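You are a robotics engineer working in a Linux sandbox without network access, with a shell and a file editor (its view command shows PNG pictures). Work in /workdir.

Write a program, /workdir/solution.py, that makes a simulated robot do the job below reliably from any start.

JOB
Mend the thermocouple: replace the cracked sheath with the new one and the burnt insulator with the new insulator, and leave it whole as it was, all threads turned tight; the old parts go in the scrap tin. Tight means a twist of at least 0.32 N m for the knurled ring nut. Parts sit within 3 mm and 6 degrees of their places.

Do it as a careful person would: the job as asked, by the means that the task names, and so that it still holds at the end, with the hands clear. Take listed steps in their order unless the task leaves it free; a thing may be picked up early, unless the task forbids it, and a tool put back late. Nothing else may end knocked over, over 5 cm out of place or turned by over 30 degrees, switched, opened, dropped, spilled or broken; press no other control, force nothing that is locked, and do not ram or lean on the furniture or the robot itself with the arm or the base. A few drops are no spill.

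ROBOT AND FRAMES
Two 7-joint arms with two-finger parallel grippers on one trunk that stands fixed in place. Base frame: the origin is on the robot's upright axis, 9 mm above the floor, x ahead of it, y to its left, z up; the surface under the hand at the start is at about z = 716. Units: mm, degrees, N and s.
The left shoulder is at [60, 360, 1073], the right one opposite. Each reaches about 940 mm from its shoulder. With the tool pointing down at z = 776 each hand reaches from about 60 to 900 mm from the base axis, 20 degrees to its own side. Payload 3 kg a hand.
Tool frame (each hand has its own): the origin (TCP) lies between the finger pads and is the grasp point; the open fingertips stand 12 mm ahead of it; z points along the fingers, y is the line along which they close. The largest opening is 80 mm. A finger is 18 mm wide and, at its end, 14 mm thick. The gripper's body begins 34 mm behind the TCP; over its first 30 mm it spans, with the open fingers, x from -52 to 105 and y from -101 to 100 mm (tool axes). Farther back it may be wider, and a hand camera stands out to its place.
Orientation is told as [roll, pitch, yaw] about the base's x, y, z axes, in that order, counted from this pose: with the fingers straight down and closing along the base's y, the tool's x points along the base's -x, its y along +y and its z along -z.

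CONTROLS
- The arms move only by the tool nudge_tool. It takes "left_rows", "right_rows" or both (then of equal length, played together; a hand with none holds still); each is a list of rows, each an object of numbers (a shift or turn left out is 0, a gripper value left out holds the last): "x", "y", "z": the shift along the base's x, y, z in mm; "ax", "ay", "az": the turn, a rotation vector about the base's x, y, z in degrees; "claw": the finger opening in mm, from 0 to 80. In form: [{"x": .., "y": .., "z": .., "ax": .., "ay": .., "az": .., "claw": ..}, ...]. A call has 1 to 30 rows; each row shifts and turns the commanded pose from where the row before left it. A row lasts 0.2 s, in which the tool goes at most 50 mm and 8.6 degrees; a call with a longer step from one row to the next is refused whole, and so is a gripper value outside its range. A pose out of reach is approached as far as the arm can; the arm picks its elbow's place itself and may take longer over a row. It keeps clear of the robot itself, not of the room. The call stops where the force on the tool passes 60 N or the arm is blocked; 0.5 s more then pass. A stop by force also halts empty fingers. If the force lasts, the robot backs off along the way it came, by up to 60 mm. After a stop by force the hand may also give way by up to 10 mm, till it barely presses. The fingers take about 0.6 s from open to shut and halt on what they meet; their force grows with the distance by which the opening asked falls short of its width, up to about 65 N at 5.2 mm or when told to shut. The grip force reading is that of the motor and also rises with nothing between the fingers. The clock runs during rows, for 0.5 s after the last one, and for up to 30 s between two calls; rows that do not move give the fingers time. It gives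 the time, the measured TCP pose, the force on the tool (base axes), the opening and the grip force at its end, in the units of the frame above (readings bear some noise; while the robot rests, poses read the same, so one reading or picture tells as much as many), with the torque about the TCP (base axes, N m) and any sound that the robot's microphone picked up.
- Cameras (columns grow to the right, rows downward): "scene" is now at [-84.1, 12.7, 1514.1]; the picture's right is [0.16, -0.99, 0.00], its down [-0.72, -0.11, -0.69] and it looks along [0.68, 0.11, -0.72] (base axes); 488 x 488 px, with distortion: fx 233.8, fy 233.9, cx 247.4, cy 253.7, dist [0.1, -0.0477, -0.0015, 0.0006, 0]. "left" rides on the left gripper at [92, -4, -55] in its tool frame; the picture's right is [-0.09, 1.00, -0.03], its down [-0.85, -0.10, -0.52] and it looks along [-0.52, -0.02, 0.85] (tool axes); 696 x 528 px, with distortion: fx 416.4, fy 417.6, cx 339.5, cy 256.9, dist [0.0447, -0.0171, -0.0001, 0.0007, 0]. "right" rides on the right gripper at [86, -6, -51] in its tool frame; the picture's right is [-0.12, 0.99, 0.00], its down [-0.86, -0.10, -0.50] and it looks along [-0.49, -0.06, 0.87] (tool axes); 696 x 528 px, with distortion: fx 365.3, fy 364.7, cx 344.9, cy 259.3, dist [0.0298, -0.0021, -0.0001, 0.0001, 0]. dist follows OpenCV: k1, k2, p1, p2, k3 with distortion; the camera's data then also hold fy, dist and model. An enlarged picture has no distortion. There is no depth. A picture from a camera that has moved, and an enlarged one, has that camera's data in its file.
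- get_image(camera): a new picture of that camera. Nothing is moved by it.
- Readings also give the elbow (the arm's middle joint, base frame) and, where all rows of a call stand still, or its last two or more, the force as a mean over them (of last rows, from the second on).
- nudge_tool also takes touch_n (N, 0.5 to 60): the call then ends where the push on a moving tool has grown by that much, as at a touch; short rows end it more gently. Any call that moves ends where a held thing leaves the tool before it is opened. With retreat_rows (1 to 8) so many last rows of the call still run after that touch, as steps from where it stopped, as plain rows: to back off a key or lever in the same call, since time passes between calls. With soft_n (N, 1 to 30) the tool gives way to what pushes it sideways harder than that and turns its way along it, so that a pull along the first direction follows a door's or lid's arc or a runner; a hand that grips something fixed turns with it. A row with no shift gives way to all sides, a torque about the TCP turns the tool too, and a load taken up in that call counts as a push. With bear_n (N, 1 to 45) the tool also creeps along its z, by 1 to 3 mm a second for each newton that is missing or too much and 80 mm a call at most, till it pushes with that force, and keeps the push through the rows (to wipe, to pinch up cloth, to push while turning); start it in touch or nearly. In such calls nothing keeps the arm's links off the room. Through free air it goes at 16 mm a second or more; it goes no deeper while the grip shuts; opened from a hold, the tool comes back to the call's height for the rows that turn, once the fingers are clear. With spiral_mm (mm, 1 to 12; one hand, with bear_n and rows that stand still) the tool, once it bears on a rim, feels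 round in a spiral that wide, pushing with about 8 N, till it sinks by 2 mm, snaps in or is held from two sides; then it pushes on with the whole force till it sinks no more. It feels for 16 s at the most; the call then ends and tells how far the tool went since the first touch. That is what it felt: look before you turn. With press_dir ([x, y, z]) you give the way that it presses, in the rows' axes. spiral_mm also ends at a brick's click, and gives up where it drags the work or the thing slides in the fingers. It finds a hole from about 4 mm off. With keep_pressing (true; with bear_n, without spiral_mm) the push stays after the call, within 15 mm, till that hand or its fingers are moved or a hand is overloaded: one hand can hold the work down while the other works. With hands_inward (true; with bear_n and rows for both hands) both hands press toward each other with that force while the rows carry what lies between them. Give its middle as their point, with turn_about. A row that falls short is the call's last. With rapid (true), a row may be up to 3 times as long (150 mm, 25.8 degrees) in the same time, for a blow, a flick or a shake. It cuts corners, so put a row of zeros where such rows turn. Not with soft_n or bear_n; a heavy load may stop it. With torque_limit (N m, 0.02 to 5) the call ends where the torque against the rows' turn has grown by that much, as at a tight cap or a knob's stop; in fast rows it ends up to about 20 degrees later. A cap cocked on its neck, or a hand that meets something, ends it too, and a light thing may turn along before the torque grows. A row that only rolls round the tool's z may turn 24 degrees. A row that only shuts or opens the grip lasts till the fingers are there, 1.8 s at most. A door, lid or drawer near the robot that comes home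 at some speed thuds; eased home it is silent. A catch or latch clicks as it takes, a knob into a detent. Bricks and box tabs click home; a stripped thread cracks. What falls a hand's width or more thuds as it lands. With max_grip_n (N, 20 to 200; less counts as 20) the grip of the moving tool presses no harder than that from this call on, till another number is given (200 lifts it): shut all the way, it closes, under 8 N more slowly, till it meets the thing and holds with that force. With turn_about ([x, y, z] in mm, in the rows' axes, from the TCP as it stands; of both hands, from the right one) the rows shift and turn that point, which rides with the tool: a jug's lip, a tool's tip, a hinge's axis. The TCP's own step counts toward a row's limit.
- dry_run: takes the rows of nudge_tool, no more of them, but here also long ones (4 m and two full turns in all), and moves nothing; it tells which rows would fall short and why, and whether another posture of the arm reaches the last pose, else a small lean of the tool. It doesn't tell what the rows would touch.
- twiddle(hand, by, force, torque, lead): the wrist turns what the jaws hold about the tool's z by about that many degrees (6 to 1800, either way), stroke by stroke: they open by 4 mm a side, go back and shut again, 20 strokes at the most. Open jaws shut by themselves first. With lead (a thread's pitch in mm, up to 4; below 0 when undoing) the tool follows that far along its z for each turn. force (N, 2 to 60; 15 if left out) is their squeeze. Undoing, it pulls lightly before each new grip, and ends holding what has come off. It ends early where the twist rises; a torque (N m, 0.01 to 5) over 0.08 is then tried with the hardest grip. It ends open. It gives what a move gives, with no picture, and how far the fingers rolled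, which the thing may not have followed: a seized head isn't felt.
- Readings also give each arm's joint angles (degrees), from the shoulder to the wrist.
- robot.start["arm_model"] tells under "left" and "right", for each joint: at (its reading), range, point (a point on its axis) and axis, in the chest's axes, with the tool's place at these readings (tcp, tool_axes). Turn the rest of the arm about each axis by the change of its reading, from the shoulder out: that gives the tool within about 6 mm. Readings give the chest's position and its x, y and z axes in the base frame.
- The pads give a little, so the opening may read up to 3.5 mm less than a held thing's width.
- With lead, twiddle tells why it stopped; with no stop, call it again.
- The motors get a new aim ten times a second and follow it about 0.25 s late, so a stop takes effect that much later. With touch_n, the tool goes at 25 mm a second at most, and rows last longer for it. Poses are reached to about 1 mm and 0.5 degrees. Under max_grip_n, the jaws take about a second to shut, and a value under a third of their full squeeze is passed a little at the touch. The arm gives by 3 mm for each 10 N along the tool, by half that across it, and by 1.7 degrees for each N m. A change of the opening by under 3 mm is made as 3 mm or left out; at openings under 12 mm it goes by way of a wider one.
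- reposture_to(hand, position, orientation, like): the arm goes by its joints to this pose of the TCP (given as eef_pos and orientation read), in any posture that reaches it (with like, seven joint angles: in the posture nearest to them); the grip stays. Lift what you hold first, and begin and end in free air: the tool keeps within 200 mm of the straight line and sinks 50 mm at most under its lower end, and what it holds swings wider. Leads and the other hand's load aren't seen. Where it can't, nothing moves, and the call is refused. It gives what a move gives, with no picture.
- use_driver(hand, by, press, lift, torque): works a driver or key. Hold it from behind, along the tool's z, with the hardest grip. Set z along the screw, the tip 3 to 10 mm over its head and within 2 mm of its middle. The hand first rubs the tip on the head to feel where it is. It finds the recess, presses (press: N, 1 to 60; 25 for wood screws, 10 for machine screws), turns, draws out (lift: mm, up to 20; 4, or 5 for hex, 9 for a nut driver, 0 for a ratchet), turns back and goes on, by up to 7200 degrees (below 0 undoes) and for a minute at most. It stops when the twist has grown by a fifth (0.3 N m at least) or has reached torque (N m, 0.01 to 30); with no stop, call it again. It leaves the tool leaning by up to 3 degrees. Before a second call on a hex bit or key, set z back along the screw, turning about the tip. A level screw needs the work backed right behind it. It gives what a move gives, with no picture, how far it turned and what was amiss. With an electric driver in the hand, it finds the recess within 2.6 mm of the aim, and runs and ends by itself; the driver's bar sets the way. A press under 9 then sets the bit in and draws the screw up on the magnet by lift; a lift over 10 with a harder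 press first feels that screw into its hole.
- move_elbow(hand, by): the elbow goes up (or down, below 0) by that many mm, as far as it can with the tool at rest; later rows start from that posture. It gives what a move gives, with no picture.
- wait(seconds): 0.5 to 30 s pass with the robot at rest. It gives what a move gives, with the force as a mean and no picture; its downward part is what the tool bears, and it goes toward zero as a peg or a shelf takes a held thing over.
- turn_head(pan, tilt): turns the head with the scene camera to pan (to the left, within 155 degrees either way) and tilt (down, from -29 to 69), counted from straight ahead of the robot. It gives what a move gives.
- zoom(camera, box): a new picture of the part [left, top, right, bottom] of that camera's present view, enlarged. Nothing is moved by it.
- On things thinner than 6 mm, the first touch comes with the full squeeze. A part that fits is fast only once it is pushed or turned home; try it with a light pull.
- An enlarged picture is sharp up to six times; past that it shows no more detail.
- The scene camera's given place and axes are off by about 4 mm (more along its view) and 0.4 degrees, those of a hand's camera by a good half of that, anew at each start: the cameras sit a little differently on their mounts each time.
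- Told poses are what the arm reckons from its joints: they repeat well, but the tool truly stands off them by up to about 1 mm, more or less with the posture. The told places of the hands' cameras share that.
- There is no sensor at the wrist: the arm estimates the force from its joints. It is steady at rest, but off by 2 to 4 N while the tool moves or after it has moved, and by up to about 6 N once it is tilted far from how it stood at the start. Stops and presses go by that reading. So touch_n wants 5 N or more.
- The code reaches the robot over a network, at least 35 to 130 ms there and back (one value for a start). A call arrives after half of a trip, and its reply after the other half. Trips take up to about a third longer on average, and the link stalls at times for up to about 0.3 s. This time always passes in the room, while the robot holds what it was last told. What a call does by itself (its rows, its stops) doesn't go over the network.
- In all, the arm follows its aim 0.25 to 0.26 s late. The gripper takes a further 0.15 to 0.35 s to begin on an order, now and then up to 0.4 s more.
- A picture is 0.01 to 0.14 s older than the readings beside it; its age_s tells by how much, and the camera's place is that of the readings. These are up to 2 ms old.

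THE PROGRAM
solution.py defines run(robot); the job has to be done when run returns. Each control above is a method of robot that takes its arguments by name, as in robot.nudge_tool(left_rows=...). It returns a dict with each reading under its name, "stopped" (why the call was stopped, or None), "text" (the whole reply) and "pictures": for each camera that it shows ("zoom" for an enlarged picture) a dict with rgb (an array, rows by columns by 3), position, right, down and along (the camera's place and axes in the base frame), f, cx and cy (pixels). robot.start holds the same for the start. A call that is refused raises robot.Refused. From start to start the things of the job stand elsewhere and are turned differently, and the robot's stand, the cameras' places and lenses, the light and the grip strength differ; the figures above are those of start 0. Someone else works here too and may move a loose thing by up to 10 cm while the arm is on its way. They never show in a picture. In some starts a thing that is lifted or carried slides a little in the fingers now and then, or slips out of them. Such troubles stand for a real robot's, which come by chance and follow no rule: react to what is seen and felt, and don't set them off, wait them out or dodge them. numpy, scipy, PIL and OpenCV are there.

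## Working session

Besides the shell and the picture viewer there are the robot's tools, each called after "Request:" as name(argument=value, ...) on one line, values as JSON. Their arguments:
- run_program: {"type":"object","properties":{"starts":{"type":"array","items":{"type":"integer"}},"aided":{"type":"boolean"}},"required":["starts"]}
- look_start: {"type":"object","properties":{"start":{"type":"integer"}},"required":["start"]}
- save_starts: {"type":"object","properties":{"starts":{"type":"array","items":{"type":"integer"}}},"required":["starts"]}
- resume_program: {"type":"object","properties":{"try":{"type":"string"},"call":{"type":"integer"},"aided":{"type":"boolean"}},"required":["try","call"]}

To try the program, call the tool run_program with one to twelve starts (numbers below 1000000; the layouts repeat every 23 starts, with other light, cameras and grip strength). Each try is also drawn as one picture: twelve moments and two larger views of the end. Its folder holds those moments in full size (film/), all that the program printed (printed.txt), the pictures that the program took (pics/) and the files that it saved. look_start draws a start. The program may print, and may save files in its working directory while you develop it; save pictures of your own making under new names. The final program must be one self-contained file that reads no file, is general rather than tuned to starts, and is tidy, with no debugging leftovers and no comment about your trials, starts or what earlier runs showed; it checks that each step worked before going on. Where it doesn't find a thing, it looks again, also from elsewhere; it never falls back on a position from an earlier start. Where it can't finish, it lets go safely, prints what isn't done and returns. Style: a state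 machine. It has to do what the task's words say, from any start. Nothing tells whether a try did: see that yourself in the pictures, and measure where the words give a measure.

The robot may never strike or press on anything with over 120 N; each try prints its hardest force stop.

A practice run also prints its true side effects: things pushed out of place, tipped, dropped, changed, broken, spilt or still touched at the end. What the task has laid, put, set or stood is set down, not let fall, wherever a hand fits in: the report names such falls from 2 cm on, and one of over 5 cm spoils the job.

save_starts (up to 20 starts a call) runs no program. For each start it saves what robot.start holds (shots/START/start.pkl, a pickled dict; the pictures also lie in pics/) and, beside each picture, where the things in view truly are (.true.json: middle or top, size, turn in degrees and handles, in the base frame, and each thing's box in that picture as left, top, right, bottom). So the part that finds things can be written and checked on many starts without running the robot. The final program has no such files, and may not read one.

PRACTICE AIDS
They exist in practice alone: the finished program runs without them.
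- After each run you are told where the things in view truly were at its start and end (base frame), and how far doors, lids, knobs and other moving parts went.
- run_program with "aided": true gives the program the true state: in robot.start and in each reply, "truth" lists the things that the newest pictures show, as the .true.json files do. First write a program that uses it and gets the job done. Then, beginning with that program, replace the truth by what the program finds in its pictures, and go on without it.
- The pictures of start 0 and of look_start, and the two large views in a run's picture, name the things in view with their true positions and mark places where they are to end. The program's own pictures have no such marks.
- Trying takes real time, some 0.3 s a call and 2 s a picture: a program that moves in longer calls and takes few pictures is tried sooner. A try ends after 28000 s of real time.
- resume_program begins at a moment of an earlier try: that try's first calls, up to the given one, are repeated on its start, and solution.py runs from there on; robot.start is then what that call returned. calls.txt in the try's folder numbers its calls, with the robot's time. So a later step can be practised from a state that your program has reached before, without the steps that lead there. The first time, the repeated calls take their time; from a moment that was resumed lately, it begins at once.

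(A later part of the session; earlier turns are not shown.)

```bash
cd /workdir && cat src/9_job.py
```

```text
# ----------------------------------------------------------------------------- the job

class State(Enum):
    SURVEY = "finding the thermocouple, the tin and the things round them"
    FIND_PARTS = "finding the new parts"
    CLEAR_WAY = "making room for the hand round the nut"
    UNDO_NUT = "taking the ring nut off"
    SCRAP_SHEATH = "putting the cracked sheath into the tin"
    READ_STACK = "finding the burnt insulator"
    UNSTACK = "taking off the insulators above the burnt one"
    SCRAP_INSULATOR = "putting the burnt insulator into the tin"
    RESTACK = "threading on the new insulator and those above it"
    FIT_SHEATH = "putting on the new sheath"
    FIT_NUT = "putting the ring nut back"
    TIGHTEN = "turning the ring nut tight"
    VERIFY = "checking the work"
    RECOVER = "taking stock after a setback"
    DONE = "done"
    GIVE_UP = "giving up"


class Job:
    """The state machine. Each state has the method of its name, which returns the next state."""
    SETBACKS_PER_STATE = 7

    def __init__(self, robot):
        self.robot, self.worker = robot, Worker(robot)
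        self.state = self.interrupted = State.SURVEY
        self.setbacks = collections.Counter()
        self.nut = Part("ring nut", NUT, brass, Where.MOUNTED, seat=NUT_HOME)
        self.old_sheath = Part("cracked sheath", SHEATH, brown, Where.MOUNTED)
        self.new_sheath = Part("new sheath", SHEATH, white, Where.LOST)
        self.new_insulator = Part("new insulator", INSULATOR, white, Where.LOST)
        self.stack = [Part("sound insulator", INSULATOR, white, Where.MOUNTED,
                           seat=SEAT + k * INSULATOR.height) for k in range(3)]
        self.burnt, self.above_burnt = None, []
        self.wide_views, self.thread = [], None
        self.undone = 0.0  # how far the nut is turned back from where it was

    @property
    def bench(self):
        return self.worker.bench

    @property
    def is_threaded(self):
        """Whether a hand is at the nut while the nut is on its thread."""
        return self.thread is not None and self.thread.is_gripped

    def run(self):
        while self.state not in (State.DONE, State.GIVE_UP):
            try:
                self.state = getattr(self, self.state.name.lower())()
            except (Setback, self.robot.Refused) as trouble:
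                print(f"Setback while {self.state.value}: {trouble}")
                if self.state is not State.RECOVER:
                    self.interrupted = self.state
                self.setbacks[self.interrupted] += 1
                hopeless = self.setbacks[self.interrupted] > self.SETBACKS_PER_STATE
                self.state = State.GIVE_UP if hopeless else State.RECOVER
        self.finish()

    def survey(self):
        worker, tries = self.worker, self.setbacks[State.SURVEY]
        views = worker.sweep(ahead=570 + 60 * ((tries + 1) % 3 - 1))
        head = Survey(views, BENCH_HEIGHT).thermocouple()
        if not head:
            raise Setback("the thermocouple is not to be seen")
        survey = Survey(views, head.foot[2])
        worker.bench = Bench(head, survey.bench_top(head.foot), survey.leaflet())
        mounted = [*self.stack, self.old_sheath, self.nut]
        self.bench.parts = [*mounted, self.new_sheath, self.new_insulator]
        head = calibrate(head, self.views_round(head, views))
        survey = Survey(views, head.foot[2])
        bench = self.bench
        bench.head, bench.plate = replace(head, shapes=bench.head.shapes), survey.plate(head)
        self.find_furniture(views)
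        for part in mounted:
            part.body = bench.seated(part)
        self.wide_views = views
        return State.FIND_PARTS

    def views_round(self, head, wide_views):
        """Close views of the thermocouple by both hands; the nearer also adds wide views."""
        far, near = sorted(self.worker.hands,
                           key=lambda hand: -np.linalg.norm(hand.chain.shoulder - head.foot))
        views = []
        for hand, count in ((far, 2), (near, 4)):
            tools = []
            with contextlib.suppress(Setback):
                for _ in range(count):
                    views.append(self.worker.look(hand, head.middle, 180, 260,
                                                  like=FROM_THE_FRONT, unlike=tools))
                    tools.append(hand.aim[1])
                    if hand is near and len(tools) > 1:
                        wide_views.append(hand.camera.look())
        return views

    def find_parts(self):
        self.find_lost(self.wide_views)
        self.wide_views.clear()
        return State.CLEAR_WAY

    def find_lost(self, views):
        """Finds every part whose place is unknown, with other views if these don't show it.
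        An old part that stays hidden does not hold up the mending; it is sought at the end."""
        can_wait = () if self.interrupted is State.VERIFY else (self.old_sheath, self.burnt)
        for part in self.bench.parts:
            if part.where is Where.LOST:
                self.worker.find(part, views)
            for ahead, lean in ((650, -10), (600, 25)):
                if part.where is Where.LOST:
                    self.worker.find(part, self.worker.sweep(ahead, lean))
            if part.where is Where.LOST and part not in can_wait:
                raise Setback(f"the {part.name} is not to be seen")

    def clear_way(self):
        """Moves a new part aside if it would cramp the hand that turns the nut."""
        worker, nut = self.worker, self.bench.seated(self.nut)
        for part in (self.new_sheath, self.new_insulator):
            is_near = np.linalg.norm((part.body.middle - nut.foot)[:2]) < 170
            if is_near and self.setbacks[self.state] < 2:
                cramped, free = worker.planner().stroke(nut), worker.planner(part).stroke(nut)
                if cramped.cost > free.cost + 3:
                    worker.move_aside(part)
        return State.UNDO_NUT

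    def arc(self):
        nut = self.nut.body if self.nut.where is Where.MOUNTED else self.bench.seated(self.nut)
        arc = self.worker.planner().stroke(nut)
        if not np.isfinite(arc.cost):
            raise Setback("no hand has room to turn the nut")
        return arc

    def undo_nut(self):
        if self.nut.where is Where.MOUNTED:
            arc = self.arc()
            self.worker.take(self.nut, arc)
            thread = self.thread = Thread(arc, self.nut)
            while True:
                turned, stopped = thread.stroke(thread.last)
                self.undone += turned
                if stopped or self.undone > 360 * (12 + 2 * self.setbacks[self.state]):
                    thread.let_go()
                    raise Setback("the nut does not come undone")
                if self.undone > 360 * 4 and thread.comes_off():
                    break
                thread.regrip(thread.first)
            felt_at = at_height(thread.foot, self.bench.floor)
            self.bench.head = replace(self.bench.head, foot=felt_at)
            self.worker.lift(arc.hand)
            self.worker.put_aside(arc.hand)
        return State.FIT_NUT if self.new_sheath.where is Where.MOUNTED else State.SCRAP_SHEATH

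    def scrap_sheath(self):
        if self.old_sheath.where in (Where.MOUNTED, Where.LOOSE):
            self.worker.scrap(self.old_sheath)
        return State.READ_STACK

    def read_stack(self):
        """The burnt insulator is the dark one of the three."""
        if self.old_sheath.where is Where.MOUNTED:
            return State.SCRAP_SHEATH
        hand = self.worker.nearest_hand(self.bench.head.foot)
        heading = bearing(hand.chain.shoulder - self.bench.head.foot)
        heading += 30 * self.setbacks[self.state]
        head, view = self.worker.sight_thermocouple(hand, attitude(heading, -15))
        facing = level(bearing(view.place() - head.foot) + np.arange(-40, 41, 10))
        flank = INSULATOR.radius * facing + np.arange(6, 17, 2)[:, None, None] * UP
        flanks = (view.project(head.world(flank + part.seat * UP)) for part in self.stack)
        tones = np.array([np.median(pick(view.tone, pixels)) for pixels in flanks])
        if np.sort(tones)[1] - tones.min() < 0.3:
            raise Setback("no insulator is clearly the burnt one")
        self.burnt, *self.above_burnt = self.stack[tones.argmin():]
        self.burnt.name, self.burnt.cue = "burnt insulator", black
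        self.new_insulator.seat = self.burnt.seat
        return State.UNSTACK

    def unstack(self):
        for part in reversed(self.above_burnt):
            if part.where is Where.MOUNTED:
                self.worker.move_aside(part)
        return State.SCRAP_INSULATOR

    def scrap_insulator(self):
        if self.burnt.where in (Where.MOUNTED, Where.LOOSE):
            self.worker.scrap(self.burnt)
        return State.RESTACK

    def restack(self):
        if self.burnt.where is Where.MOUNTED:
            return State.SCRAP_INSULATOR
        for part in (self.new_insulator, *self.above_burnt):
            if part.where is not Where.MOUNTED:
                self.worker.mount(part)
        return State.FIT_SHEATH

    def fit_sheath(self):
        if self.new_sheath.where is not Where.MOUNTED:
            self.worker.mount(self.new_sheath)
        return State.FIT_NUT

    def fit_nut(self):
        arc = self.arc()
        if self.nut.where is Where.MOUNTED:
            self.worker.take(self.nut, replace(arc, take=arc.put))
        else:
            self.worker.fetch(self.nut, [arc.put.body], [NUT_GRIP], [arc.hand])
            self.worker.put_on(arc.hand, arc.put, 12)
            seen = arc.hand.load_at(arc.hand.pose())
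            came_off_at = arc.put.body.foot[2] + Thread.PITCH * np.clip(self.undone / 360, 4, 8)
            arc.hand.holds(self.nut, replace(seen, foot=at_height(seen.foot, came_off_at)))
        self.thread = Thread(arc, self.nut)
        return State.TIGHTEN

    def tighten(self):
        """Turns the nut down. It is tight once a slow stroke meets the twist at once."""
        thread, is_seated = self.thread, False
        while self.undone > -360 * 3:
            end, swing = (thread.last - 30, 2.0) if is_seated else (thread.first, 8.0)
            twist = Thread.FULL_TWIST if self.undone > -180 else Thread.LEAST_TWIST
            turned, stopped = thread.stroke(end, swing, torque_limit=twist)
            self.undone += turned
            if is_seated and stopped and turned > -6:
                thread.let_go()
                return State.VERIFY
            is_seated = bool(stopped)
            thread.regrip(thread.last)
        raise Setback("the nut does not get tight")

    def verify(self):
        """The nut must be all the way down, and the old parts must be seen in the tin."""
        worker = self.worker
        worker.check_seat(self.nut, self.thread.hand)
        if self.nut.where is not Where.MOUNTED:
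            raise Setback("the nut is not to be seen on the thermocouple")
        if self.nut.body.foot[2] > self.bench.seated(self.nut).foot[2] + 2.5:
            self.state = State.UNDO_NUT
            raise Setback("the nut has bound before it was home")
        self.find_furniture(worker.sweep())
        for part in (self.old_sheath, self.burnt):
            if part.where is Where.LOST:
                raise Setback(f"the {part.name} is missing")
            if part.where is Where.SCRAPPED:
                worker.check_tin(part)
            else:
                worker.scrap(part)
        return State.DONE

    def find_furniture(self, views):
        """Finds the tin and the peg board; once found, they may still be moved."""
        bench, survey = self.bench, Survey(views, self.bench.floor)
        tin = survey.tin(bench.top, bench.tin)
        if not tin:
            raise Setback("the tin is not to be seen")
        bench.note_tin(tin)
        bench.board = survey.board(bench.scale, bench.top, bench.board)

    def recover(self):
        """Frees the hands and looks where things are; then the interrupted step begins anew."""
        if self.interrupted is State.SURVEY:
            return State.SURVEY
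        if self.is_threaded:
            self.thread.let_go()
        for hand in self.worker.hands:
            self.worker.empty_hand(hand)
        taken = [(part.shape, part.seat) for part in self.bench.parts if part.is_seated]
        for part in self.bench.parts:
            if (part.hang or part.where is Where.LOST) and (part.shape, part.seat) not in taken:
                self.worker.check_seat(part)
        views = self.worker.sweep()
        self.find_furniture(views)
        self.find_lost(views)
        for part in self.bench.parts:
            if part.hang:
                self.worker.move_aside(part)
        return State.FIT_NUT if self.interrupted is State.TIGHTEN else self.interrupted

    def finish(self):
        with contextlib.suppress(Setback, self.robot.Refused):
            if self.is_threaded:
                self.thread.let_go()
        for step in (self.worker.empty_hand, self.worker.park):
            for hand in self.worker.hands:
                with contextlib.suppress(Setback, self.robot.Refused):
                    step(hand)
        steps = list(State)
        if self.state is State.GIVE_UP:
            left = steps[steps.index(self.interrupted):steps.index(State.RECOVER)]
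            print("Not done: " + "; ".join(step.value for step in left) + ".")
        else:
            print("The thermocouple is mended, and the old parts are in the scrap tin.")


def run(robot):
    Job(robot).run()
```

```bash
cd /workdir && cat src/2_arm.py && cat dev/crank3.py && cat dev/log.py
```

```text
# ----------------------------------------------------------------------------- arms

PAD_AHEAD = 3.5  # from the TCP to the middle of the pads
TOOL_DOWN = np.diag([-1.0, 1.0, -1.0])
AT_ORIGIN = np.zeros(3), np.eye(3)

# The hand as boxes in tool axes, from the middle of the pads. A finger's y counts from its pad.
FINGER_BOXES = [((-9, 0, -9), (9, 14, 7.5)), ((-10, 8, -18), (10, 20, -9)),
                ((-11, 11, -38), (11, 26, -18))]
HAND_BOXES = [((-18, -101, -104), (18, 101, -38.5)), ((-52, -20, -86), (-29, 20, -49.5)),
              ((-31, -88, -140), (31, 88, -115))]
WRIST_RADIUS, WRIST_SPAN = 44.0, (-170, -115)
CAMERA_OUTLINE = [(32, -94), (80, -72), (77, -65.5), (97, -52.5), (112, -72.5), (92, -85.5)]


@functools.lru_cache(maxsize=8)
def hand_points(*gaps):
    """Points on the hand's skin, in tool axes, with the fingers at each of the gaps."""
    finger = np.vstack([box_surface(*box, 5) + [0, gap / 2, 0]
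                        for box in FINGER_BOXES for gap in gaps])
    body = [box_surface(*box, step) for box, step in zip(HAND_BOXES, (8.5, 7, 10))]
    wrist = box_surface((-1, -1, 0), (1, 1, 1), 0.2)
    across = wrist[:, :2] / np.maximum(np.linalg.norm(wrist[:, :2], axis=1, keepdims=True), 1)
    along = np.interp(wrist[:, 2], (0, 1), WRIST_SPAN)
    body.append(np.column_stack([WRIST_RADIUS * across, along]))
    rim = np.vstack([np.linspace(a, b, 6) for a, b in zip(CAMERA_OUTLINE, CAMERA_OUTLINE[1:])])
    camera = [np.insert(rim, 1, y, axis=1) for y in np.linspace(-13, 13, 5)]
    return np.vstack([finger, finger * [1, -1, 1], *body, *camera]).astype(np.float32)


class Chain:
    """An arm's kinematics, for many postures (rows of joint angles) at once."""

    def __init__(self, start, side):
        model, chest = start["arm_model"][side], np.array(start["chest position"])
        self.rest = np.array(model["at"])
        self.low, self.high = np.array(model["range"]).T
        self.points = np.array(model["point"]) + chest
        self.axes = unit(np.array(model["axis"]))
        self.tool = np.array(model["tool_axes"]).T
        self.pad = np.array(model["tcp"]) + chest + PAD_AHEAD * self.tool[:, 2]
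        self.shoulder = self.points[0]
        self.inward = -1.0 if side == "left" else 1.0

    def forward(self, q):
        """The pads' place, the tool's axes, and each joint's point and axis."""
        rot, shift = np.tile(np.eye(3), (len(q), 1, 1)), np.zeros((len(q), 3))
        points, axes = [], []
        for point, axis, angle in zip(self.points, self.axes, np.radians(q - self.rest).T):
            points.append(rot @ point + shift)
            axes.append(rot @ axis)
            k, angle = np.cross(np.eye(3), axis), angle[:, None, None]
            rot = rot @ (np.eye(3) + np.sin(angle) * k + (1 - np.cos(angle)) * (k @ k))
            shift = points[-1] - rot @ point
        return rot @ self.pad + shift, rot @ self.tool, np.stack(points, 1), np.stack(axes, 1)

    def solve(self, pad, tool, q, steps=5):
        """The postures near q that reach the poses, and which of them really do."""
        for step in range(steps + 1):
            at, axes_now, points, axes = self.forward(q)
            error = np.hstack([(pad - at) / 300, np.radians(turn_between(axes_now, tool))])
            reached = np.linalg.norm(error, axis=1) < 3e-3
            if step == steps or reached.all():
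                return q, reached
            jt = np.concatenate([np.cross(axes, at[:, None] - points) / 300, axes], axis=2)
            normal = np.swapaxes(jt, 1, 2) @ jt + 1e-3 * np.eye(6)
            change = np.degrees(jt @ np.linalg.solve(normal, error[..., None]))[..., 0]
            change *= 25 / np.maximum(np.abs(change).max(axis=1, keepdims=True), 25)
            q = np.clip(q + change, self.low + 3, self.high - 3)

    def strain(self, q):
        """How awkward postures are: near a joint's end, stretched, or with a straight wrist."""
        room = np.minimum(q - self.low, self.high - q)
        return ((np.maximum(25 - room, 0) / 12) ** 2).sum(axis=1) + (q[:, 2] / 60) ** 2 \
            + (np.maximum(55 - q[:, 3], 0) / 14) ** 2 + np.maximum(15 - q[:, 5], 0) / 15

    def postures(self, pad, tool):
        """The easiest elbow-up posture for each pose, and its strain (inf: out of reach)."""
        wrists = list(itertools.product((0, 90, -90), (-160, -70, 20, 100)))
        seeds = np.tile([[0.0, 50, 0, 90, a, 35, b] for a, b in wrists], (len(pad), 1))
        pad, tool = np.repeat(pad, len(wrists), axis=0), np.repeat(tool, len(wrists), axis=0)
        out = pad - self.shoulder
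        seeds[:, 0] = np.degrees(np.arctan2(out[:, 1], out[:, 0])) * self.axes[0, 2]
        q, reached = self.solve(pad, tool, seeds, steps=14)
        strain = np.where(reached, self.strain(q), np.inf).reshape(-1, len(wrists))
        best = strain.argmin(axis=1)
        return q[np.arange(len(best)) * len(wrists) + best], strain.min(axis=1)

    def may_reach(self, pad, tool):
        """A quick test that no pose within reach fails."""
        return np.linalg.norm(pad - 210 * tool[:, 2] - self.shoulder) < 810

    def wrist_skin(self, q):
        """Points on the undersides of four balls that hold the forearm and the wrist."""
        pad, tool, points, axes = self.forward(q)
        elbow, wrist, bulge = points[:, 3], points[:, 4], 70 * self.inward * axes[:, 5]
        forearm = 0.75 * wrist + 0.25 * elbow
        balls = np.stack([pad - 210 * tool[..., 2], wrist, wrist + bulge, forearm + bulge], axis=1)
        ring = level(np.arange(0.0, 360, 30))
        bowl = 60 * unit(np.vstack([ring, ring - UP, ring - 2.5 * UP, -UP]))
        return (balls[:, :, None] + bowl).reshape(len(q), -1, 3)


class Hand:
    """Moves one hand, and keeps track of the pose that it was last told."""

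    def __init__(self, robot, side):
        self.robot, self.side = robot, side
        self.reply = robot.start
        self.chain = Chain(robot.start, side)
        self.camera = Camera(self, robot.start["pictures"][side])
        self.aim = self.pose()
        self.aim_is_sure = True
        self.load = self.load_pose = self.grip = None
        self.is_parked = False

    def read(self, name):
        return np.array(self.reply[f"{self.side}_{name}"], float)

    def pose(self):
        """The measured place of the pads, and the tool's axes."""
        tool = Rotation.from_euler("xyz", self.read("orientation"), degrees=True).as_matrix()
        tool = tool @ TOOL_DOWN
        return self.read("eef_pos") + PAD_AHEAD * tool[:, 2], tool

    def gap(self):
        return float(self.read("finger_gap"))

    def posture(self):
        return self.read("joint angles")

    def holds(self, part, body):
        """Notes that the hand has this part, and where the part is now."""
        self.load, self.load_pose = part, self.pose()
        part.where, part.body, part.hang = Where.HELD, body, 0.0

    def grips(self, body):
        """Whether the jaws stand as they do on that body."""
        return grip_width(body) - 4.0 < self.gap() < grip_width(body, self.grip) + 1.5

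    def load_at(self, pose):
        return self.load.body.carried(self.load_pose, pose)

    def skin(self, *gaps):
        """Points on the hand and on what it holds, in tool axes."""
        points = hand_points(self.gap(), *gaps)
        if self.load:
            points = np.vstack([points, self.load_at(AT_ORIGIN).skin()[::5]])
        return points.astype(np.float32)

    def rows_through(self, poses, step=45.0):
        """Rows from the aim through the poses, in tenths as the robot takes them."""
        rows = []
        for pad, tool in poses:
            count = int(np.ceil(max(np.linalg.norm(pad - self.aim[0]) / step,
                                    np.linalg.norm(turn_between(self.aim[1], tool)) / 8, 1)))
            for left in range(count, 0, -1):
                at, axes = self.aim
                spin = np.round(turn_between(axes, tool) / left, 1)
                swung = PAD_AHEAD * (turn(spin) @ axes - axes)[:, 2]
                shift = np.round((pad - at) / left - swung, 1)
                self.aim = at + shift + swung, turn(spin) @ axes
                rows.append(dict(zip(("x", "y", "z", "ax", "ay", "az"),
                                     map(float, (*shift, *spin)))))
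        return rows

    def play(self, rows, **options):
        """Plays rows. Returns why they were stopped, or None."""
        for first in range(0, len(rows), 30):
            self.reply = self.robot.nudge_tool(**{f"{self.side}_rows": rows[first:first + 30]},
                                               **options)
            if self.reply["stopped"]:
                self.aim, self.aim_is_sure = self.pose(), False
                break
        return self.reply["stopped"]

    def travel(self, poses, gap=None, step=45.0):
        """Goes through free air and comes to rest."""
        rows = self.rows_through(poses, step) + [{}]
        if gap is not None:
            rows[0]["claw"] = float(gap)
        stopped = self.play(rows)
        if stopped:
            raise Setback(f"the {self.side} hand was {stopped}")
        (at, axes), (pad, tool) = self.pose(), self.aim
        miss = np.linalg.norm(at - pad) if poses else 0.0
        if not self.aim_is_sure or miss > 1.5 or np.linalg.norm(turn_between(axes, tool)) > 1:
            self.aim, self.aim_is_sure = (at, axes), True
        if miss > 12:
            raise Setback(f"the {self.side} hand fell {miss:.0f} mm short")

    def home_in(self, pad):
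        """Goes to a place nearby, and makes up for what the reading then lacks."""
        self.shift(pad - self.pose()[0])
        if np.linalg.norm(pad - self.pose()[0]) > 0.4:
            self.shift(pad - self.pose()[0])

    def feel(self, pad, force, step=5.0):
        """Goes to a place unless it meets something first. True if it got there."""
        start, tool = self.aim
        stopped = self.play(self.rows_through([(pad, tool)], step), touch_n=force)
        way = unit(pad - start)
        short = (pad - self.pose()[0]) @ way
        if stopped:
            self.aim = pad - short * way, tool
        elif short > 1.8:
            self.shift((0.5 - short) * way)
        return not stopped and short <= 1.8

    def feel_round(self):
        """Presses down lightly and circles until a hole is found. Returns how far it sank."""
        before = self.pose()[0][2]
        self.play([{}] * 3, bear_n=8, spiral_mm=4.5, press_dir=[0, 0, -1])
        self.aim_is_sure = False
        self.travel([])
        return before - self.pose()[0][2]

    def shift(self, by, step=45.0):
        self.travel([(self.aim[0] + by, self.aim[1])], step=step)

    def set_gap(self, gap):
        self.play([{"claw": float(gap)}])
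        return self.gap()

    def raise_elbow(self):
        """The elbow sags as the arm moves to and fro, which would straighten the wrist."""
        if abs(self.posture()[2]) > 22:
            self.reply = self.robot.move_elbow(hand=self.side, by=120)

def _crank(self):
    arc = self.arc(); self.worker.take(self.nut, arc); th = self.thread = Thread(arc, self.nut); h = arc.hand
    def nut():
        z = self.robot.zoom(camera=h.side, box=[200, 250, 500, 477])
        return [t['yaw'] for t in z['truth'] if 'nut' in t['name']][0]
    T = lambda: float(h.read('ft_torque')[2]); H = lambda: th.heading(h.pose()[1])
    y0 = nut(); print('CR GRIP', h.read('finger_force'), h.side, th.first, th.last)
    for rep in range(3):
        th.stroke(th.first + min(wrap(y0 - nut()) + 14 + 3 * rep, th.last - th.first))
        for k in range(6):
            th.regrip(th.last); a, b, hs = [], [], []
            for d in (4, 6, 8):
                th.stroke(th.last - d, 2.2); a.append(T()); hs.append(H())
            for _ in range(3):
                h.play([{}]); b.append(T()); hs.append(H())
            th.let_go(); t0 = T(); h.play([{}]); t1 = T(); past = wrap(y0 - nut())
            print('CR', rep, k, 'past %3.0f' % past, ' '.join('%5.2f' % (x - t1) for x in a), '|', ' '.join('%5.2f' % (x - t1) for x in b), '| open %5.2f' % (t0 - t1), 'spring %.1f' % (hs[2] - H()))
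            if past > 28: break
        th.regrip(th.first)
    th.let_go()
    return State.DONE
Job.undo_nut = _crank

import sys, os
np.set_printoptions(precision=1, suppress=True, linewidth=250)
def _fmt(x):
    if isinstance(x, Body): return 'B(%s tilt %.1f@%.0f)' % (x.foot, x.tilt, bearing(x.axes[:, 2]))
    if isinstance(x, Part): return '<%s %s>' % (x.name, x.where.name)
    if isinstance(x, Hand): return x.side
    if isinstance(x, Stance): return 'S(%.1f)' % x.cost if x.q is None else 'S(%.1f %s %s q%s)' % (x.cost, x.pad.round(), _fmt(x.tool), x.q.round())
    if isinstance(x, Leg): return 'Leg(%.1f %s %s %s -> %s %s)' % (x.cost, _fmt(x.hand), x.grip and (x.grip.lean, x.grip.depth, x.grip.offset), _fmt(x.take), _fmt(x.put), x.is_last)
    if isinstance(x, View): return 'view'
    if isinstance(x, np.ndarray) and x.shape == (3, 3):
        h = bearing(x[:, 1]) + 90; return 'h%.0f/l%.1f' % (wrap(h), np.degrees(np.arctan2(x[:, 2] @ level(h), -x[2, 2])))
    if isinstance(x, (tuple, list)): return '(%d items)' % len(x) if len(x) > 3 else '(' + ', '.join(map(_fmt, x)) + ')'
    if isinstance(x, (float, np.floating)): return '%.2f' % x
    return str(x)[:90]
_M = []
def _instrument(robot, log):
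    g = globals(); m0 = g['match']
    def m(b, v):
        r = m0(b, v); _M.append(r); return r
    g['match'] = m; c0 = g['colouring']
    def c(*a):
        r = c0(*a); _M.append(10 + r); return r
    g['colouring'] = c
    def wrapm(cls, name, extra=None):
        f = getattr(cls, name)
        def w(self, *a, **k):
            t = time.process_time(); n0 = len(_M); r = 'RAISED'
            try:
                r = f(self, *a, **k); return r
            finally:
                try: e = extra(self, *a) if extra else ''
                except Exception as ex: e = repr(ex)
                log('  #%d %s(%s) -> %s %s m%s %.1fs' % (robot.n, name, ', '.join(_fmt(x) for x in a if not isinstance(x, (Leg, Stance))), _fmt(r), e, ['%.2f' % x for x in _M[n0:][-4:]], time.process_time() - t))
        setattr(cls, name, w)
    def rel(self, hand, *a):
        b = hand.load_at(AT_ORIGIN); return 'in tool: top %s axis lean %.1f y %.1f' % (b.foot + b.height * b.axes[:, 2], np.degrees(np.arctan2(b.axes[0, 2], -b.axes[2, 2])), np.degrees(b.axes[1, 2]))
    def st(h): return 'gap %.1f F%s T%s err%s q%s' % (h.gap(), h.read('wrist_force'), h.read('ft_torque').round(2).tolist(), h.pose()[0] - h.aim[0], h.posture().round())
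    for n in ('next_leg', 'stroke'): wrapm(Planner, n)
    for n in ('sight_tip', 'sight_seat'): wrapm(Worker, n)
    wrapm(Hand, 'feel_round', lambda s: st(s) + ' ' + robot.spiral)
    wrapm(Worker, 'sight_loose', lambda s, h, p, *a: _fmt(p.body)); wrapm(Worker, 'sight_load', rel)
    wrapm(Worker, 'take', lambda s, p, l: st(l.hand) + ' wrist %.0f' % -Relief(s.bench).depths(l.hand.chain.wrist_skin(l.hand.posture()[None]))[..., 1].max()); wrapm(Worker, 'thread_on', lambda s, h, *a: st(h))
    wrapm(Worker, 'set_down', lambda s, h, t: 'goal %s dz %.1f' % (_fmt(t.body), h.aim[0][2] - 20 - t.pad[2]))
    for n in ('stroke', 'comes_off'): wrapm(Thread, n, lambda s, *a: '%s %s' % (s.foot, st(s.hand)))
_run = run
def run(robot):
    out = sys.stdout; sys.stdout = f = open('log.txt', 'w', buffering=1); robot = Rec(robot)
    _keep(robot, open('sights.pkl', 'wb')); _instrument(robot, print)
    for s in State:
        if hasattr(Job, s.name.lower()):
            def w(self, _f=getattr(Job, s.name.lower()), _s=s):
                print('== %s #%d t=%.0f cpu=%.0f' % (_s.name, robot.n, robot.t, time.process_time()))
                return _f(self)
            setattr(Job, s.name.lower(), w)
    job = Job(robot)
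    try: job.run()
    except Exception: traceback.print_exc(file=f)
    print('END', job.state.name, {k.name: v for k, v in job.setbacks.items()}, 'cpu %.0f' % time.process_time())
    print(job.state.name, sum(job.setbacks.values()), file=out)
```

```bash
cd /workdir && ls runs | tail -30; for d in runs/050_*; do echo $d; grep CR $d/log.txt | cut -c1-220 | head -30; done
```

```text
048_start419
048_start420
048_start421
048_start422
048_start423
048_start424
048_start425
048_start426
048_start427
048_start428
049_start409
049_start410
049_start412
049_start413
049_start414
049_start415
049_start416
049_start417
049_start418
049_start428
050_start409
050_start410
050_start412
050_start414
050_start415
050_start416
050_start417
050_start421
050_start425
050_start428
runs/050_start409
CR GRIP 57.8 left -114.99999999999997 -69.99999999999999
CR 0 0 past  -7  0.09  0.09  0.03 | -0.02  0.04 -0.02 | open  0.01 spring -0.1
CR 0 1 past   1  0.11  0.13  0.21 |  0.26  0.12  0.06 | open  0.00 spring 0.6
CR 0 2 past   4  0.03  0.36  0.50 |  0.24  0.09  0.25 | open  0.00 spring 0.5
CR 0 3 past   4 -0.07 -0.08  0.27 | -0.40 -0.39 -0.40 | open -0.01 spring 0.6
CR 0 4 past   4 -0.25 -0.11  0.37 |  0.31  0.29  0.29 | open  0.00 spring 0.3
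CR 0 5 past   4  0.01  0.12 -0.29 | -0.31  0.32  0.32 | open  0.01 spring 0.1
CR 1 0 past  -2 -0.21 -0.16  0.03 |  0.03  0.03 -0.03 | open  0.00 spring -0.1
CR 1 1 past   4 -0.03  0.29  0.28 | -0.03  0.20  0.20 | open  0.00 spring 0.5
CR 1 2 past   4 -0.07 -0.17  0.11 |  0.30  0.37 -0.34 | open  0.01 spring 0.1
CR 1 3 past   4 -0.07 -0.01  0.27 | -0.43  0.18  0.25 | open -0.01 spring 0.6
CR 1 4 past   4  0.01 -0.02  0.30 |  0.17  0.29  0.18 | open  0.00 spring 0.4
CR 1 5 past   4 -0.20 -0.07  0.26 |  0.28  0.27  0.28 | open  0.00 spring 0.6
CR 2 0 past  -4 -0.11  0.03 -0.03 |  0.03  0.03 -0.03 | open  0.01 spring 0.0
CR 2 1 past   3  0.07  0.24  0.22 | -0.08 -0.14 -0.23 | open  0.00 spring 0.4
CR 2 2 past   4 -0.39 -0.11  0.12 |  0.14  0.10  0.19 | open -0.01 spring 1.0
CR 2 3 past   4 -0.11 -0.17  0.29 |  0.40  0.41  0.40 | open  0.00 spring 0.5
CR 2 4 past   4 -0.21 -0.09  0.39 |  0.34  0.32  0.40 | open  0.01 spring 0.5
CR 2 5 past   5 -0.12 -0.07 -0.33 | -0.36  0.07 -0.16 | open  0.00 spring 0.1
runs/050_start410
CR GRIP 55.0 right 44.99999999999999 105.00000000000001
CR 0 0 past  -8 -0.07  0.01  0.05 | -0.01  0.06 -0.02 | open -0.01 spring 0.5
CR 0 1 past   0  0.18  0.19  0.00 | -0.01 -0.12  0.17 | open -0.01 spring 0.1
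CR 0 2 past   8  0.43  0.44  0.54 |  0.21  0.39 -0.33 | open -0.01 spring 0.6
CR 0 3 past  14  0.53  0.43  0.71 |  0.58  0.75  0.73 | open  0.01 spring 1.5
CR 0 4 past  20  0.72  0.71  0.92 |  0.32 -0.30 -0.23 | open -0.02 spring 1.7
CR 0 5 past  25  1.00  1.25  1.39 |  1.22  0.30 -0.06 | open  0.01 spring 1.1
CR 1 0 past  -5 -0.28 -0.11 -0.04 |  0.00  0.01 -0.03 | open  0.00 spring 0.0
CR 1 1 past   3 -0.11  0.01  0.28 |  0.29  0.28 -0.21 | open  0.01 spring 0.7
CR 1 2 past   8  0.37  0.50  0.49 |  0.17  0.49  0.05 | open -0.02 spring 0.8
CR 1 3 past  13  0.70  0.73  0.70 |  0.62  0.48 -0.06 | open  0.02 spring 1.3
CR 1 4 past  17  0.84  1.12  0.75 |  0.73 -0.08  0.91 | open  0.00 spring 1.8
CR 1 5 past  23  1.04  1.12  1.22 |  1.16  1.28 -0.19 | open -0.01 spring 0.9
CR 2 0 past  -6  0.01  0.17 -0.05 |  0.01 -0.04  0.03 | open -0.01 spring 0.0
CR 2 1 past   2 -0.11  0.17  0.23 |  0.24  0.26  0.16 | open -0.01 spring 0.2
CR 2 2 past   8  0.56  0.23  0.62 |  0.62  0.42 -0.44 | open  0.02 spring 0.7
CR 2 3 past  15  0.47  0.32  0.77 |  0.77  0.63 -0.58 | open  0.02 spring 1.5
CR 2 4 past  21  0.87  1.01  1.01 | -0.03  1.02  0.96 | open -0.01 spring 0.9
CR 2 5 past  25  1.30  1.39  1.32 |  1.34  1.27  1.25 | open  0.00 spring 0.9
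runs/050_start412
CR GRIP 30.8 right 50.0 105.00000000000001
CR 0 0 past  -6 -0.07 -0.10  0.00 | -0.01  0.01 -0.01 | open  0.00 spring -0.1
CR 0 1 past   2 -0.04  0.08  0.21 |  0.30  0.32  0.23 | open  0.01 spring 0.5
CR 0 2 past   9  0.30  0.39  0.57 |  0.10  0.37 -0.21 | open  0.00 spring 0.5
CR 0 3 past  10  0.30  0.26  0.66 |  0.62  0.56  0.64 | open  0.00 spring 0.5
CR 0 4 past  10 -0.09  0.16  0.49 | -0.11  0.58  0.57 | open -0.01 spring 0.4
CR 0 5 past  11  0.40  0.38  0.50 |  0.49 -0.03 -0.10 | open  0.01 spring 0.5
CR 1 0 past -10 -0.13  0.11  0.03 |  0.06  0.06  0.05 | open  0.00 spring 0.0
CR 1 1 past  -2  0.17  0.02  0.16 |  0.09  0.14  0.00 | open  0.00 spring 0.6
CR 1 2 past   6  0.25  0.35  0.45 |  0.39  0.47  0.47 | open  0.01 spring 0.4
CR 1 3 past  11  0.42  0.30  0.49 |  0.44  0.64  0.46 | open  0.00 spring 1.2
CR 1 4 past  11  0.31  0.38  0.58 |  0.62 -0.08  0.55 | open -0.01 spring 0.5
CR 1 5 past  11  0.30  0.21  0.25 |  0.49 -0.24  0.28 | open  0.00 spring 0.5
CR 2 0 past -12  0.08  0.22 -0.04 |  0.01 -0.01 -0.03 | open  0.01 spring -0.4
CR 2 1 past  -3  0.02 -0.03 -0.03 |  0.00  0.00  0.01 | open -0.02 spring 0.5
CR 2 2 past   5  0.18  0.31  0.35 |  0.36  0.20 -0.11 | open  0.00 spring 0.3
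CR 2 3 past  11  0.55  0.55  0.63 |  0.46  0.48 -0.22 | open -0.01 spring 1.0
CR 2 4 past  11  0.22  0.20  0.30 |  0.52 -0.10  0.49 | open  0.00 spring 0.4
CR 2 5 past  11  0.29  0.12  0.38 |  0.30  0.49  0.52 | open -0.01 spring 0.3
runs/050_start414
CR GRIP 33.9 left 5.0 55.0
CR 0 0 past  -6  0.07  0.08  0.06 |  0.06  0.12  0.08 | open -0.03 spring -0.1
CR 0 1 past   2  0.11  0.19  0.18 |  0.10  0.19  0.18 | open -0.01 spring 0.2
CR 0 2 past   9  0.43  0.40  0.45 |  0.44 -0.28  0.47 | open  0.00 spring 0.6
CR 0 3 past  15  0.61  0.46  0.74 |  0.47  0.67 -0.10 | open  0.00 spring 0.7
CR 0 4 past  21  0.86  0.73  1.03 |  0.41  1.11  0.95 | open  0.02 spring 0.8
CR 0 5 past  25  1.10  1.27  1.36 |  0.88  0.79  0.97 | open -0.01 spring 2.2
CR 1 0 past  -8 -0.04 -0.27  0.01 | -0.04  0.01 -0.07 | open -0.02 spring 0.5
CR 1 1 past   0 -0.11 -0.17  0.05 |  0.11  0.12 -0.12 | open  0.01 spring 0.1
CR 1 2 past   7  0.46  0.41  0.63 | -0.05  0.53  0.49 | open  0.02 spring 0.5
CR 1 3 past  14  0.53  0.87  0.71 |  0.80  0.02  0.75 | open  0.00 spring 0.8
CR 1 4 past  21  0.52  0.98  1.19 |  1.03 -0.11 -0.18 | open  0.01 spring 0.9
CR 1 5 past  23  1.22  1.13  1.10 |  0.93  1.08  0.94 | open -0.01 spring 2.3
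CR 2 0 past -20 -0.10 -0.11  0.02 |  0.05  0.06  0.05 | open  0.01 spring -0.1
CR 2 1 past -12  0.03 -0.04  0.06 |  0.08 -0.01  0.07 | open  0.01 spring 0.5
CR 2 2 past  -4  0.16  0.13 -0.04 | -0.04 -0.06 -0.07 | open -0.01 spring 0.0
CR 2 3 past   5  0.20  0.13  0.28 |  0.08  0.28 -0.40 | open  0.00 spring 0.5
CR 2 4 past  11  0.43  0.46  0.55 |  0.55  0.53  0.49 | open -0.01 spring 0.9
CR 2 5 past  17  0.93  0.77  0.94 |  0.83  0.00 -0.15 | open  0.02 spring 0.9
runs/050_start415
CR GRIP 46.2 right 50.0 95.0
CR 0 0 past  -6 -0.04 -0.03 -0.03 | -0.05 -0.04 -0.01 | open  0.00 spring -0.1
CR 0 1 past   2  0.15  0.12  0.09 |  0.16  0.15  0.15 | open  0.00 spring 0.1
CR 0 2 past  10  0.26  0.35  0.48 |  0.15  0.45  0.48 | open -0.01 spring 1.0
CR 0 3 past  17  0.68  0.65  0.69 |  0.82  0.79  0.75 | open -0.01 spring 1.0
CR 0 4 past  23  1.11  1.08  1.16 |  0.81  0.70  0.95 | open  0.00 spring 1.5
CR 0 5 past  29  1.12  1.31  1.40 |  1.18  1.39  1.12 | open  0.00 spring 1.2
CR 1 0 past  -6 -0.02 -0.02 -0.08 | -0.08 -0.07 -0.07 | open  0.00 spring 0.0
CR 1 1 past   2 -0.11 -0.05  0.13 | -0.11  0.16 -0.05 | open  0.01 spring 0.2
CR 1 2 past  10  0.15  0.33  0.46 |  0.47  0.47 -0.16 | open  0.01 spring 0.6
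CR 1 3 past  17  0.54  0.76  0.85 |  0.80 -0.38  0.83 | open  0.01 spring 1.5
CR 1 4 past  23  0.98  1.10  0.86 | -0.01  1.23  0.97 | open  0.00 spring 2.1
CR 1 5 past  30  1.15  1.02  1.22 |  1.46  1.28 -0.30 | open  0.00 spring 1.2
CR 2 0 past -10 -0.08  0.00 -0.03 | -0.02 -0.02  0.02 | open  0.00 spring -0.1
CR 2 1 past  -2  0.03  0.00 -0.01 | -0.01 -0.02  0.04 | open  0.00 spring -0.1
CR 2 2 past   6  0.11  0.16  0.37 | -0.05  0.37  0.31 | open  0.02 spring 1.0
CR 2 3 past  14  0.43  0.28  0.67 |  0.35  0.71  0.60 | open  0.02 spring 1.3
CR 2 4 past  19  0.86  0.77  1.00 |  0.96  0.21 -0.34 | open  0.01 spring 0.9
CR 2 5 past  25  1.22  1.21  1.25 |  1.25  1.15  1.18 | open  0.01 spring 1.3
runs/050_start416
CR GRIP 32.3 left -100.0 -50.00000000000001
CR 0 0 past  -7  0.04  0.03 -0.02 |  0.03 -0.03 -0.03 | open -0.01 spring 0.0
CR 0 1 past   1  0.13 -0.01  0.18 | -0.15 -0.16  0.14 | open  0.01 spring 0.2
CR 0 2 past   8  0.41  0.68  0.62 |  0.15  0.12  0.11 | open  0.01 spring 0.9
CR 0 3 past  12  0.31  0.76  0.79 |  0.28  0.21  0.69 | open -0.01 spring 1.7
CR 0 4 past  13  0.02 -0.06  0.61 |  0.74  0.68  0.50 | open  0.00 spring 1.6
CR 0 5 past  13 -0.12 -0.37  0.62 |  0.72  0.64  0.51 | open  0.01 spring 1.5
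CR 1 0 past  12 -0.24  0.04  0.84 |  0.39  0.85  0.75 | open -0.02 spring 1.2
CR 1 1 past  13  0.04  0.87  0.81 |  0.82  0.32  0.28 | open  0.01 spring 1.4
CR 1 2 past  13  0.13  0.47  0.81 |  0.86  0.82  0.63 | open -0.02 spring 1.7
CR 1 3 past  13  0.15 -0.17  0.94 |  1.07  0.89  0.70 | open  0.01 spring 1.7
CR 1 4 past  13 -0.24 -0.31  0.33 |  0.23  0.14  0.12 | open  0.00 spring 1.6
CR 1 5 past  14  0.08  0.15  0.58 |  0.12  0.17  0.49 | open  0.01 spring 1.0
CR 2 0 past   4  0.01  0.27  0.05 |  0.39  0.02 -0.03 | open  0.01 spring 0.4
CR 2 1 past  11  0.71  0.73  0.76 |  0.73  0.57  0.53 | open  0.00 spring 1.5
CR 2 2 past  12  0.43  0.67  0.73 |  0.27  0.25  0.58 | open  0.00 spring 1.5
CR 2 3 past  13 -0.05  0.67  0.64 |  0.79  0.67  0.65 | open  0.00 spring 1.6
CR 2 4 past  13  0.20  0.01  0.72 |  0.33  0.25  0.76 | open -0.02 spring 1.6
CR 2 5 past  13 -0.09 -0.40  0.65 |  0.59  0.53  0.50 | open  0.01 spring 1.6
runs/050_start417
CR GRIP 61.7 left 14.999999999999996 75.0
CR 0 0 past  -7 -0.24 -0.15  0.02 | -0.01  0.02 -0.02 | open  0.00 spring 0.0
CR 0 1 past   2 -0.06  0.11 -0.14 | -0.17 -0.02  0.19 | open  0.00 spring 0.1
CR 0 2 past   9  0.43  0.34  0.46 |  0.23  0.51  0.52 | open  0.01 spring 0.8
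CR 0 3 past  16  0.37  0.35  0.98 |  1.01  0.16  0.96 | open  0.01 spring 1.7
CR 0 4 past  17 -0.27  0.37  0.80 |  0.81  0.73  0.05 | open  0.00 spring 0.6
CR 0 5 past  17 -0.35 -0.54  0.60 |  0.17  0.58 -0.13 | open  0.01 spring 1.6
CR 1 0 past -10 -0.26 -0.08  0.02 | -0.04  0.02  0.01 | open -0.02 spring 0.0
CR 1 1 past  -2  0.10 -0.13  0.03 | -0.04 -0.05  0.00 | open -0.01 spring 0.0
CR 1 2 past   6  0.46  0.73  0.43 | -0.16  0.44  0.25 | open  0.00 spring 1.0
CR 1 3 past  13  0.02  0.46  0.75 |  0.77  0.66  0.78 | open  0.00 spring 0.4
CR 1 4 past  17  0.50  0.61  0.88 |  0.87  0.84  0.72 | open  0.00 spring 1.5
CR 1 5 past  17  0.15  0.47  0.78 |  0.81  0.06  0.79 | open  0.00 spring 0.6
CR 2 0 past -12 -0.01  0.20  0.08 |  0.07  0.04  0.06 | open  0.01 spring 0.1
CR 2 1 past  -3  0.14 -0.22  0.02 |  0.04  0.03  0.03 | open  0.01 spring 0.1
CR 2 2 past   5  0.34  0.65  0.31 | -0.10 -0.28 -0.16 | open  0.01 spring 0.3
CR 2 3 past  13  0.34  0.49  0.51 |  0.62  0.62  0.15 | open  0.00 spring 1.1
CR 2 4 past  16  0.70  0.93  0.90 |  0.94  0.91  0.14 | open  0.00 spring 0.6
CR 2 5 past  17 -0.29 -0.51  0.80 |  0.64  0.78  0.02 | open  0.00 spring 0.6
runs/050_start421
CR GRIP 65.9 right 35.0 110.0
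CR 0 0 past  -6 -0.02  0.00  0.00 |  0.03 -0.03  0.03 | open  0.00 spring -0.0
CR 0 1 past   2 -0.09  0.18  0.13 | -0.02  0.19 -0.19 | open  0.00 spring 0.1
CR 0 2 past   9  0.36  0.39  0.61 | -0.27  0.58 -0.42 | open -0.01 spring 0.7
CR 0 3 past  16  0.78  0.98  1.12 |  0.07  0.90  0.89 | open  0.08 spring 1.6
CR 0 4 past  22  1.03  1.26  1.42 |  0.73  1.21  1.17 | open  0.00 spring 0.8
CR 0 5 past  26  1.37  1.49  1.67 |  0.88  1.50  1.55 | open  0.00 spring 0.9
CR 1 0 past   1 -0.01  0.00  0.17 |  0.18  0.13  0.09 | open  0.01 spring 0.1
CR 1 1 past   8  0.18  0.33  0.37 |  0.33  0.49  0.52 | open  0.00 spring 0.7
CR 1 2 past  15  0.70  0.46  1.09 |  1.07  1.03  0.86 | open  0.01 spring 1.6
CR 1 3 past  22  1.16  1.40  1.43 |  1.42  1.27  1.12 | open  0.00 spring 2.3
CR 1 4 past  26  1.56  1.66  1.41 |  0.56  1.81  0.27 | open  0.00 spring 3.3
CR 1 5 past  27  0.44  1.29  1.56 |  1.55  0.09  1.49 | open  0.00 spring 2.3
CR 2 0 past  -2  0.06 -0.13 -0.04 | -0.04  0.01  0.02 | open -0.01 spring 0.0
CR 2 1 past   5  0.29  0.46  0.44 |  0.30  0.32  0.37 | open  0.01 spring 0.4
CR 2 2 past  12  0.53  0.86  1.05 |  1.05  1.06  0.89 | open  0.00 spring 1.4
CR 2 3 past  19  0.69  1.07  1.13 |  0.71  0.18  1.00 | open -0.01 spring 2.3
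CR 2 4 past  25  1.41  1.50  1.66 |  1.34  0.53  1.39 | open -0.01 spring 2.8
CR 2 5 past  25  0.77  1.10  1.54 |  1.32  1.33  0.52 | open  0.00 spring 0.8
runs/050_start425
CR GRIP 39.7 left -109.99999999999999 -50.00000000000001
CR 0 0 past  -6 -0.19 -0.09 -0.02 |  0.05  0.04  0.04 | open  0.01 spring 0.0
CR 0 1 past   2 -0.09  0.05  0.20 |  0.21  0.21  0.22 | open  0.01 spring 0.2
CR 0 2 past  10  0.64  0.42  0.68 | -0.44 -0.45 -0.45 | open  0.00 spring 0.8
CR 0 3 past  16  0.47  0.63  0.81 |  0.96  0.78  0.72 | open  0.01 spring 1.1
CR 0 4 past  22  0.92  1.16  1.30 |  1.16  1.04  0.95 | open  0.02 spring 2.0
CR 0 5 past  27  0.84  1.43  1.37 | -0.12  0.05 -0.35 | open  0.00 spring 1.9
CR 1 0 past  -3 -0.05 -0.10 -0.03 | -0.08 -0.06 -0.07 | open -0.02 spring 0.0
CR 1 1 past   5 -0.12 -0.40  0.29 |  0.38 -0.37 -0.36 | open  0.01 spring 0.4
CR 1 2 past  12  0.32  0.15  0.55 |  0.46 -0.53 -0.79 | open  0.00 spring 1.2
CR 1 3 past  19  0.81  1.05  1.11 |  0.95 -0.86  0.90 | open -0.02 spring 1.9
CR 1 4 past  25  1.18  1.45  0.62 |  1.47  1.52  1.34 | open  0.01 spring 2.4
CR 1 5 past  29  1.52  1.51  0.83 |  1.27  1.08  1.14 | open -0.01 spring 2.0
CR 2 0 past  -8  0.02 -0.06 -0.01 | -0.03 -0.01  0.04 | open -0.01 spring 0.0
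CR 2 1 past  -1 -0.05 -0.04 -0.14 | -0.15 -0.16  0.07 | open  0.02 spring 0.0
CR 2 2 past   7  0.28  0.58 -0.45 | -0.49 -0.50  0.44 | open  0.00 spring 0.6
CR 2 3 past  14  0.73  0.79  1.01 |  1.00  0.86 -0.53 | open  0.00 spring 1.4
CR 2 4 past  21  0.15  1.19  1.35 | -0.27  1.35  1.23 | open  0.01 spring 2.0
CR 2 5 past  27  0.89  0.73  0.98 |  1.24  1.15 -0.99 | open -0.01 spring 2.2
runs/050_start428
CR GRIP 45.7 right 50.0 105.00000000000001
CR 0 0 past  -6 -0.17 -0.06 -0.07 | -0.09 -0.04 -0.04 | open -0.02 spring 0.5
CR 0 1 past   3  0.00  0.12  0.27 |  0.17  0.25  0.28 | open -0.01 spring 0.7
CR 0 2 past   6 -0.20  0.33  0.47 |  0.37 -0.12  0.45 | open  0.01 spring 0.9
CR 0 3 past   6  0.17  0.01  0.48 |  0.35 -0.11  0.34 | open  0.00 spring 0.8
CR 0 4 past   6 -0.10  0.04 -0.20 |  0.46  0.45  0.41 | open  0.00 spring 0.2
CR 0 5 past   6 -0.13  0.02 -0.02 |  0.34 -0.19  0.41 | open  0.01 spring 0.3
CR 1 0 past  -9  0.14  0.02  0.00 | -0.04 -0.05 -0.06 | open -0.02 spring 0.0
CR 1 1 past   0 -0.10  0.07  0.15 | -0.04  0.14  0.15 | open  0.02 spring 0.1
CR 1 2 past   6  0.23  0.43  0.39 |  0.45  0.34  0.45 | open -0.02 spring 0.5
CR 1 3 past   6 -0.05  0.00  0.41 | -0.12 -0.18  0.22 | open  0.01 spring 0.3
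CR 1 4 past   6 -0.07 -0.04  0.37 |  0.44  0.30  0.39 | open  0.00 spring 0.4
CR 1 5 past   6 -0.13  0.12  0.21 |  0.27 -0.22  0.35 | open -0.03 spring 0.2
CR 2 0 past -12 -0.09 -0.07  0.01 |  0.02 -0.04 -0.04 | open  0.00 spring 0.0
CR 2 1 past  -3 -0.13 -0.05 -0.01 | -0.01 -0.05  0.02 | open  0.00 spring 0.0
CR 2 2 past   5  0.16  0.22  0.19 |  0.19  0.23  0.23 | open -0.02 spring 0.8
CR 2 3 past   6 -0.27  0.09  0.36 |  0.48  0.37  0.50 | open  0.00 spring 0.9
CR 2 4 past   6  0.16  0.12 -0.08 | -0.15  0.38  0.37 | open  0.00 spring 0.2
CR 2 5 past   6 -0.10 -0.10  0.28 |  0.41 -0.18  0.23 | open  0.02 spring 0.7
```

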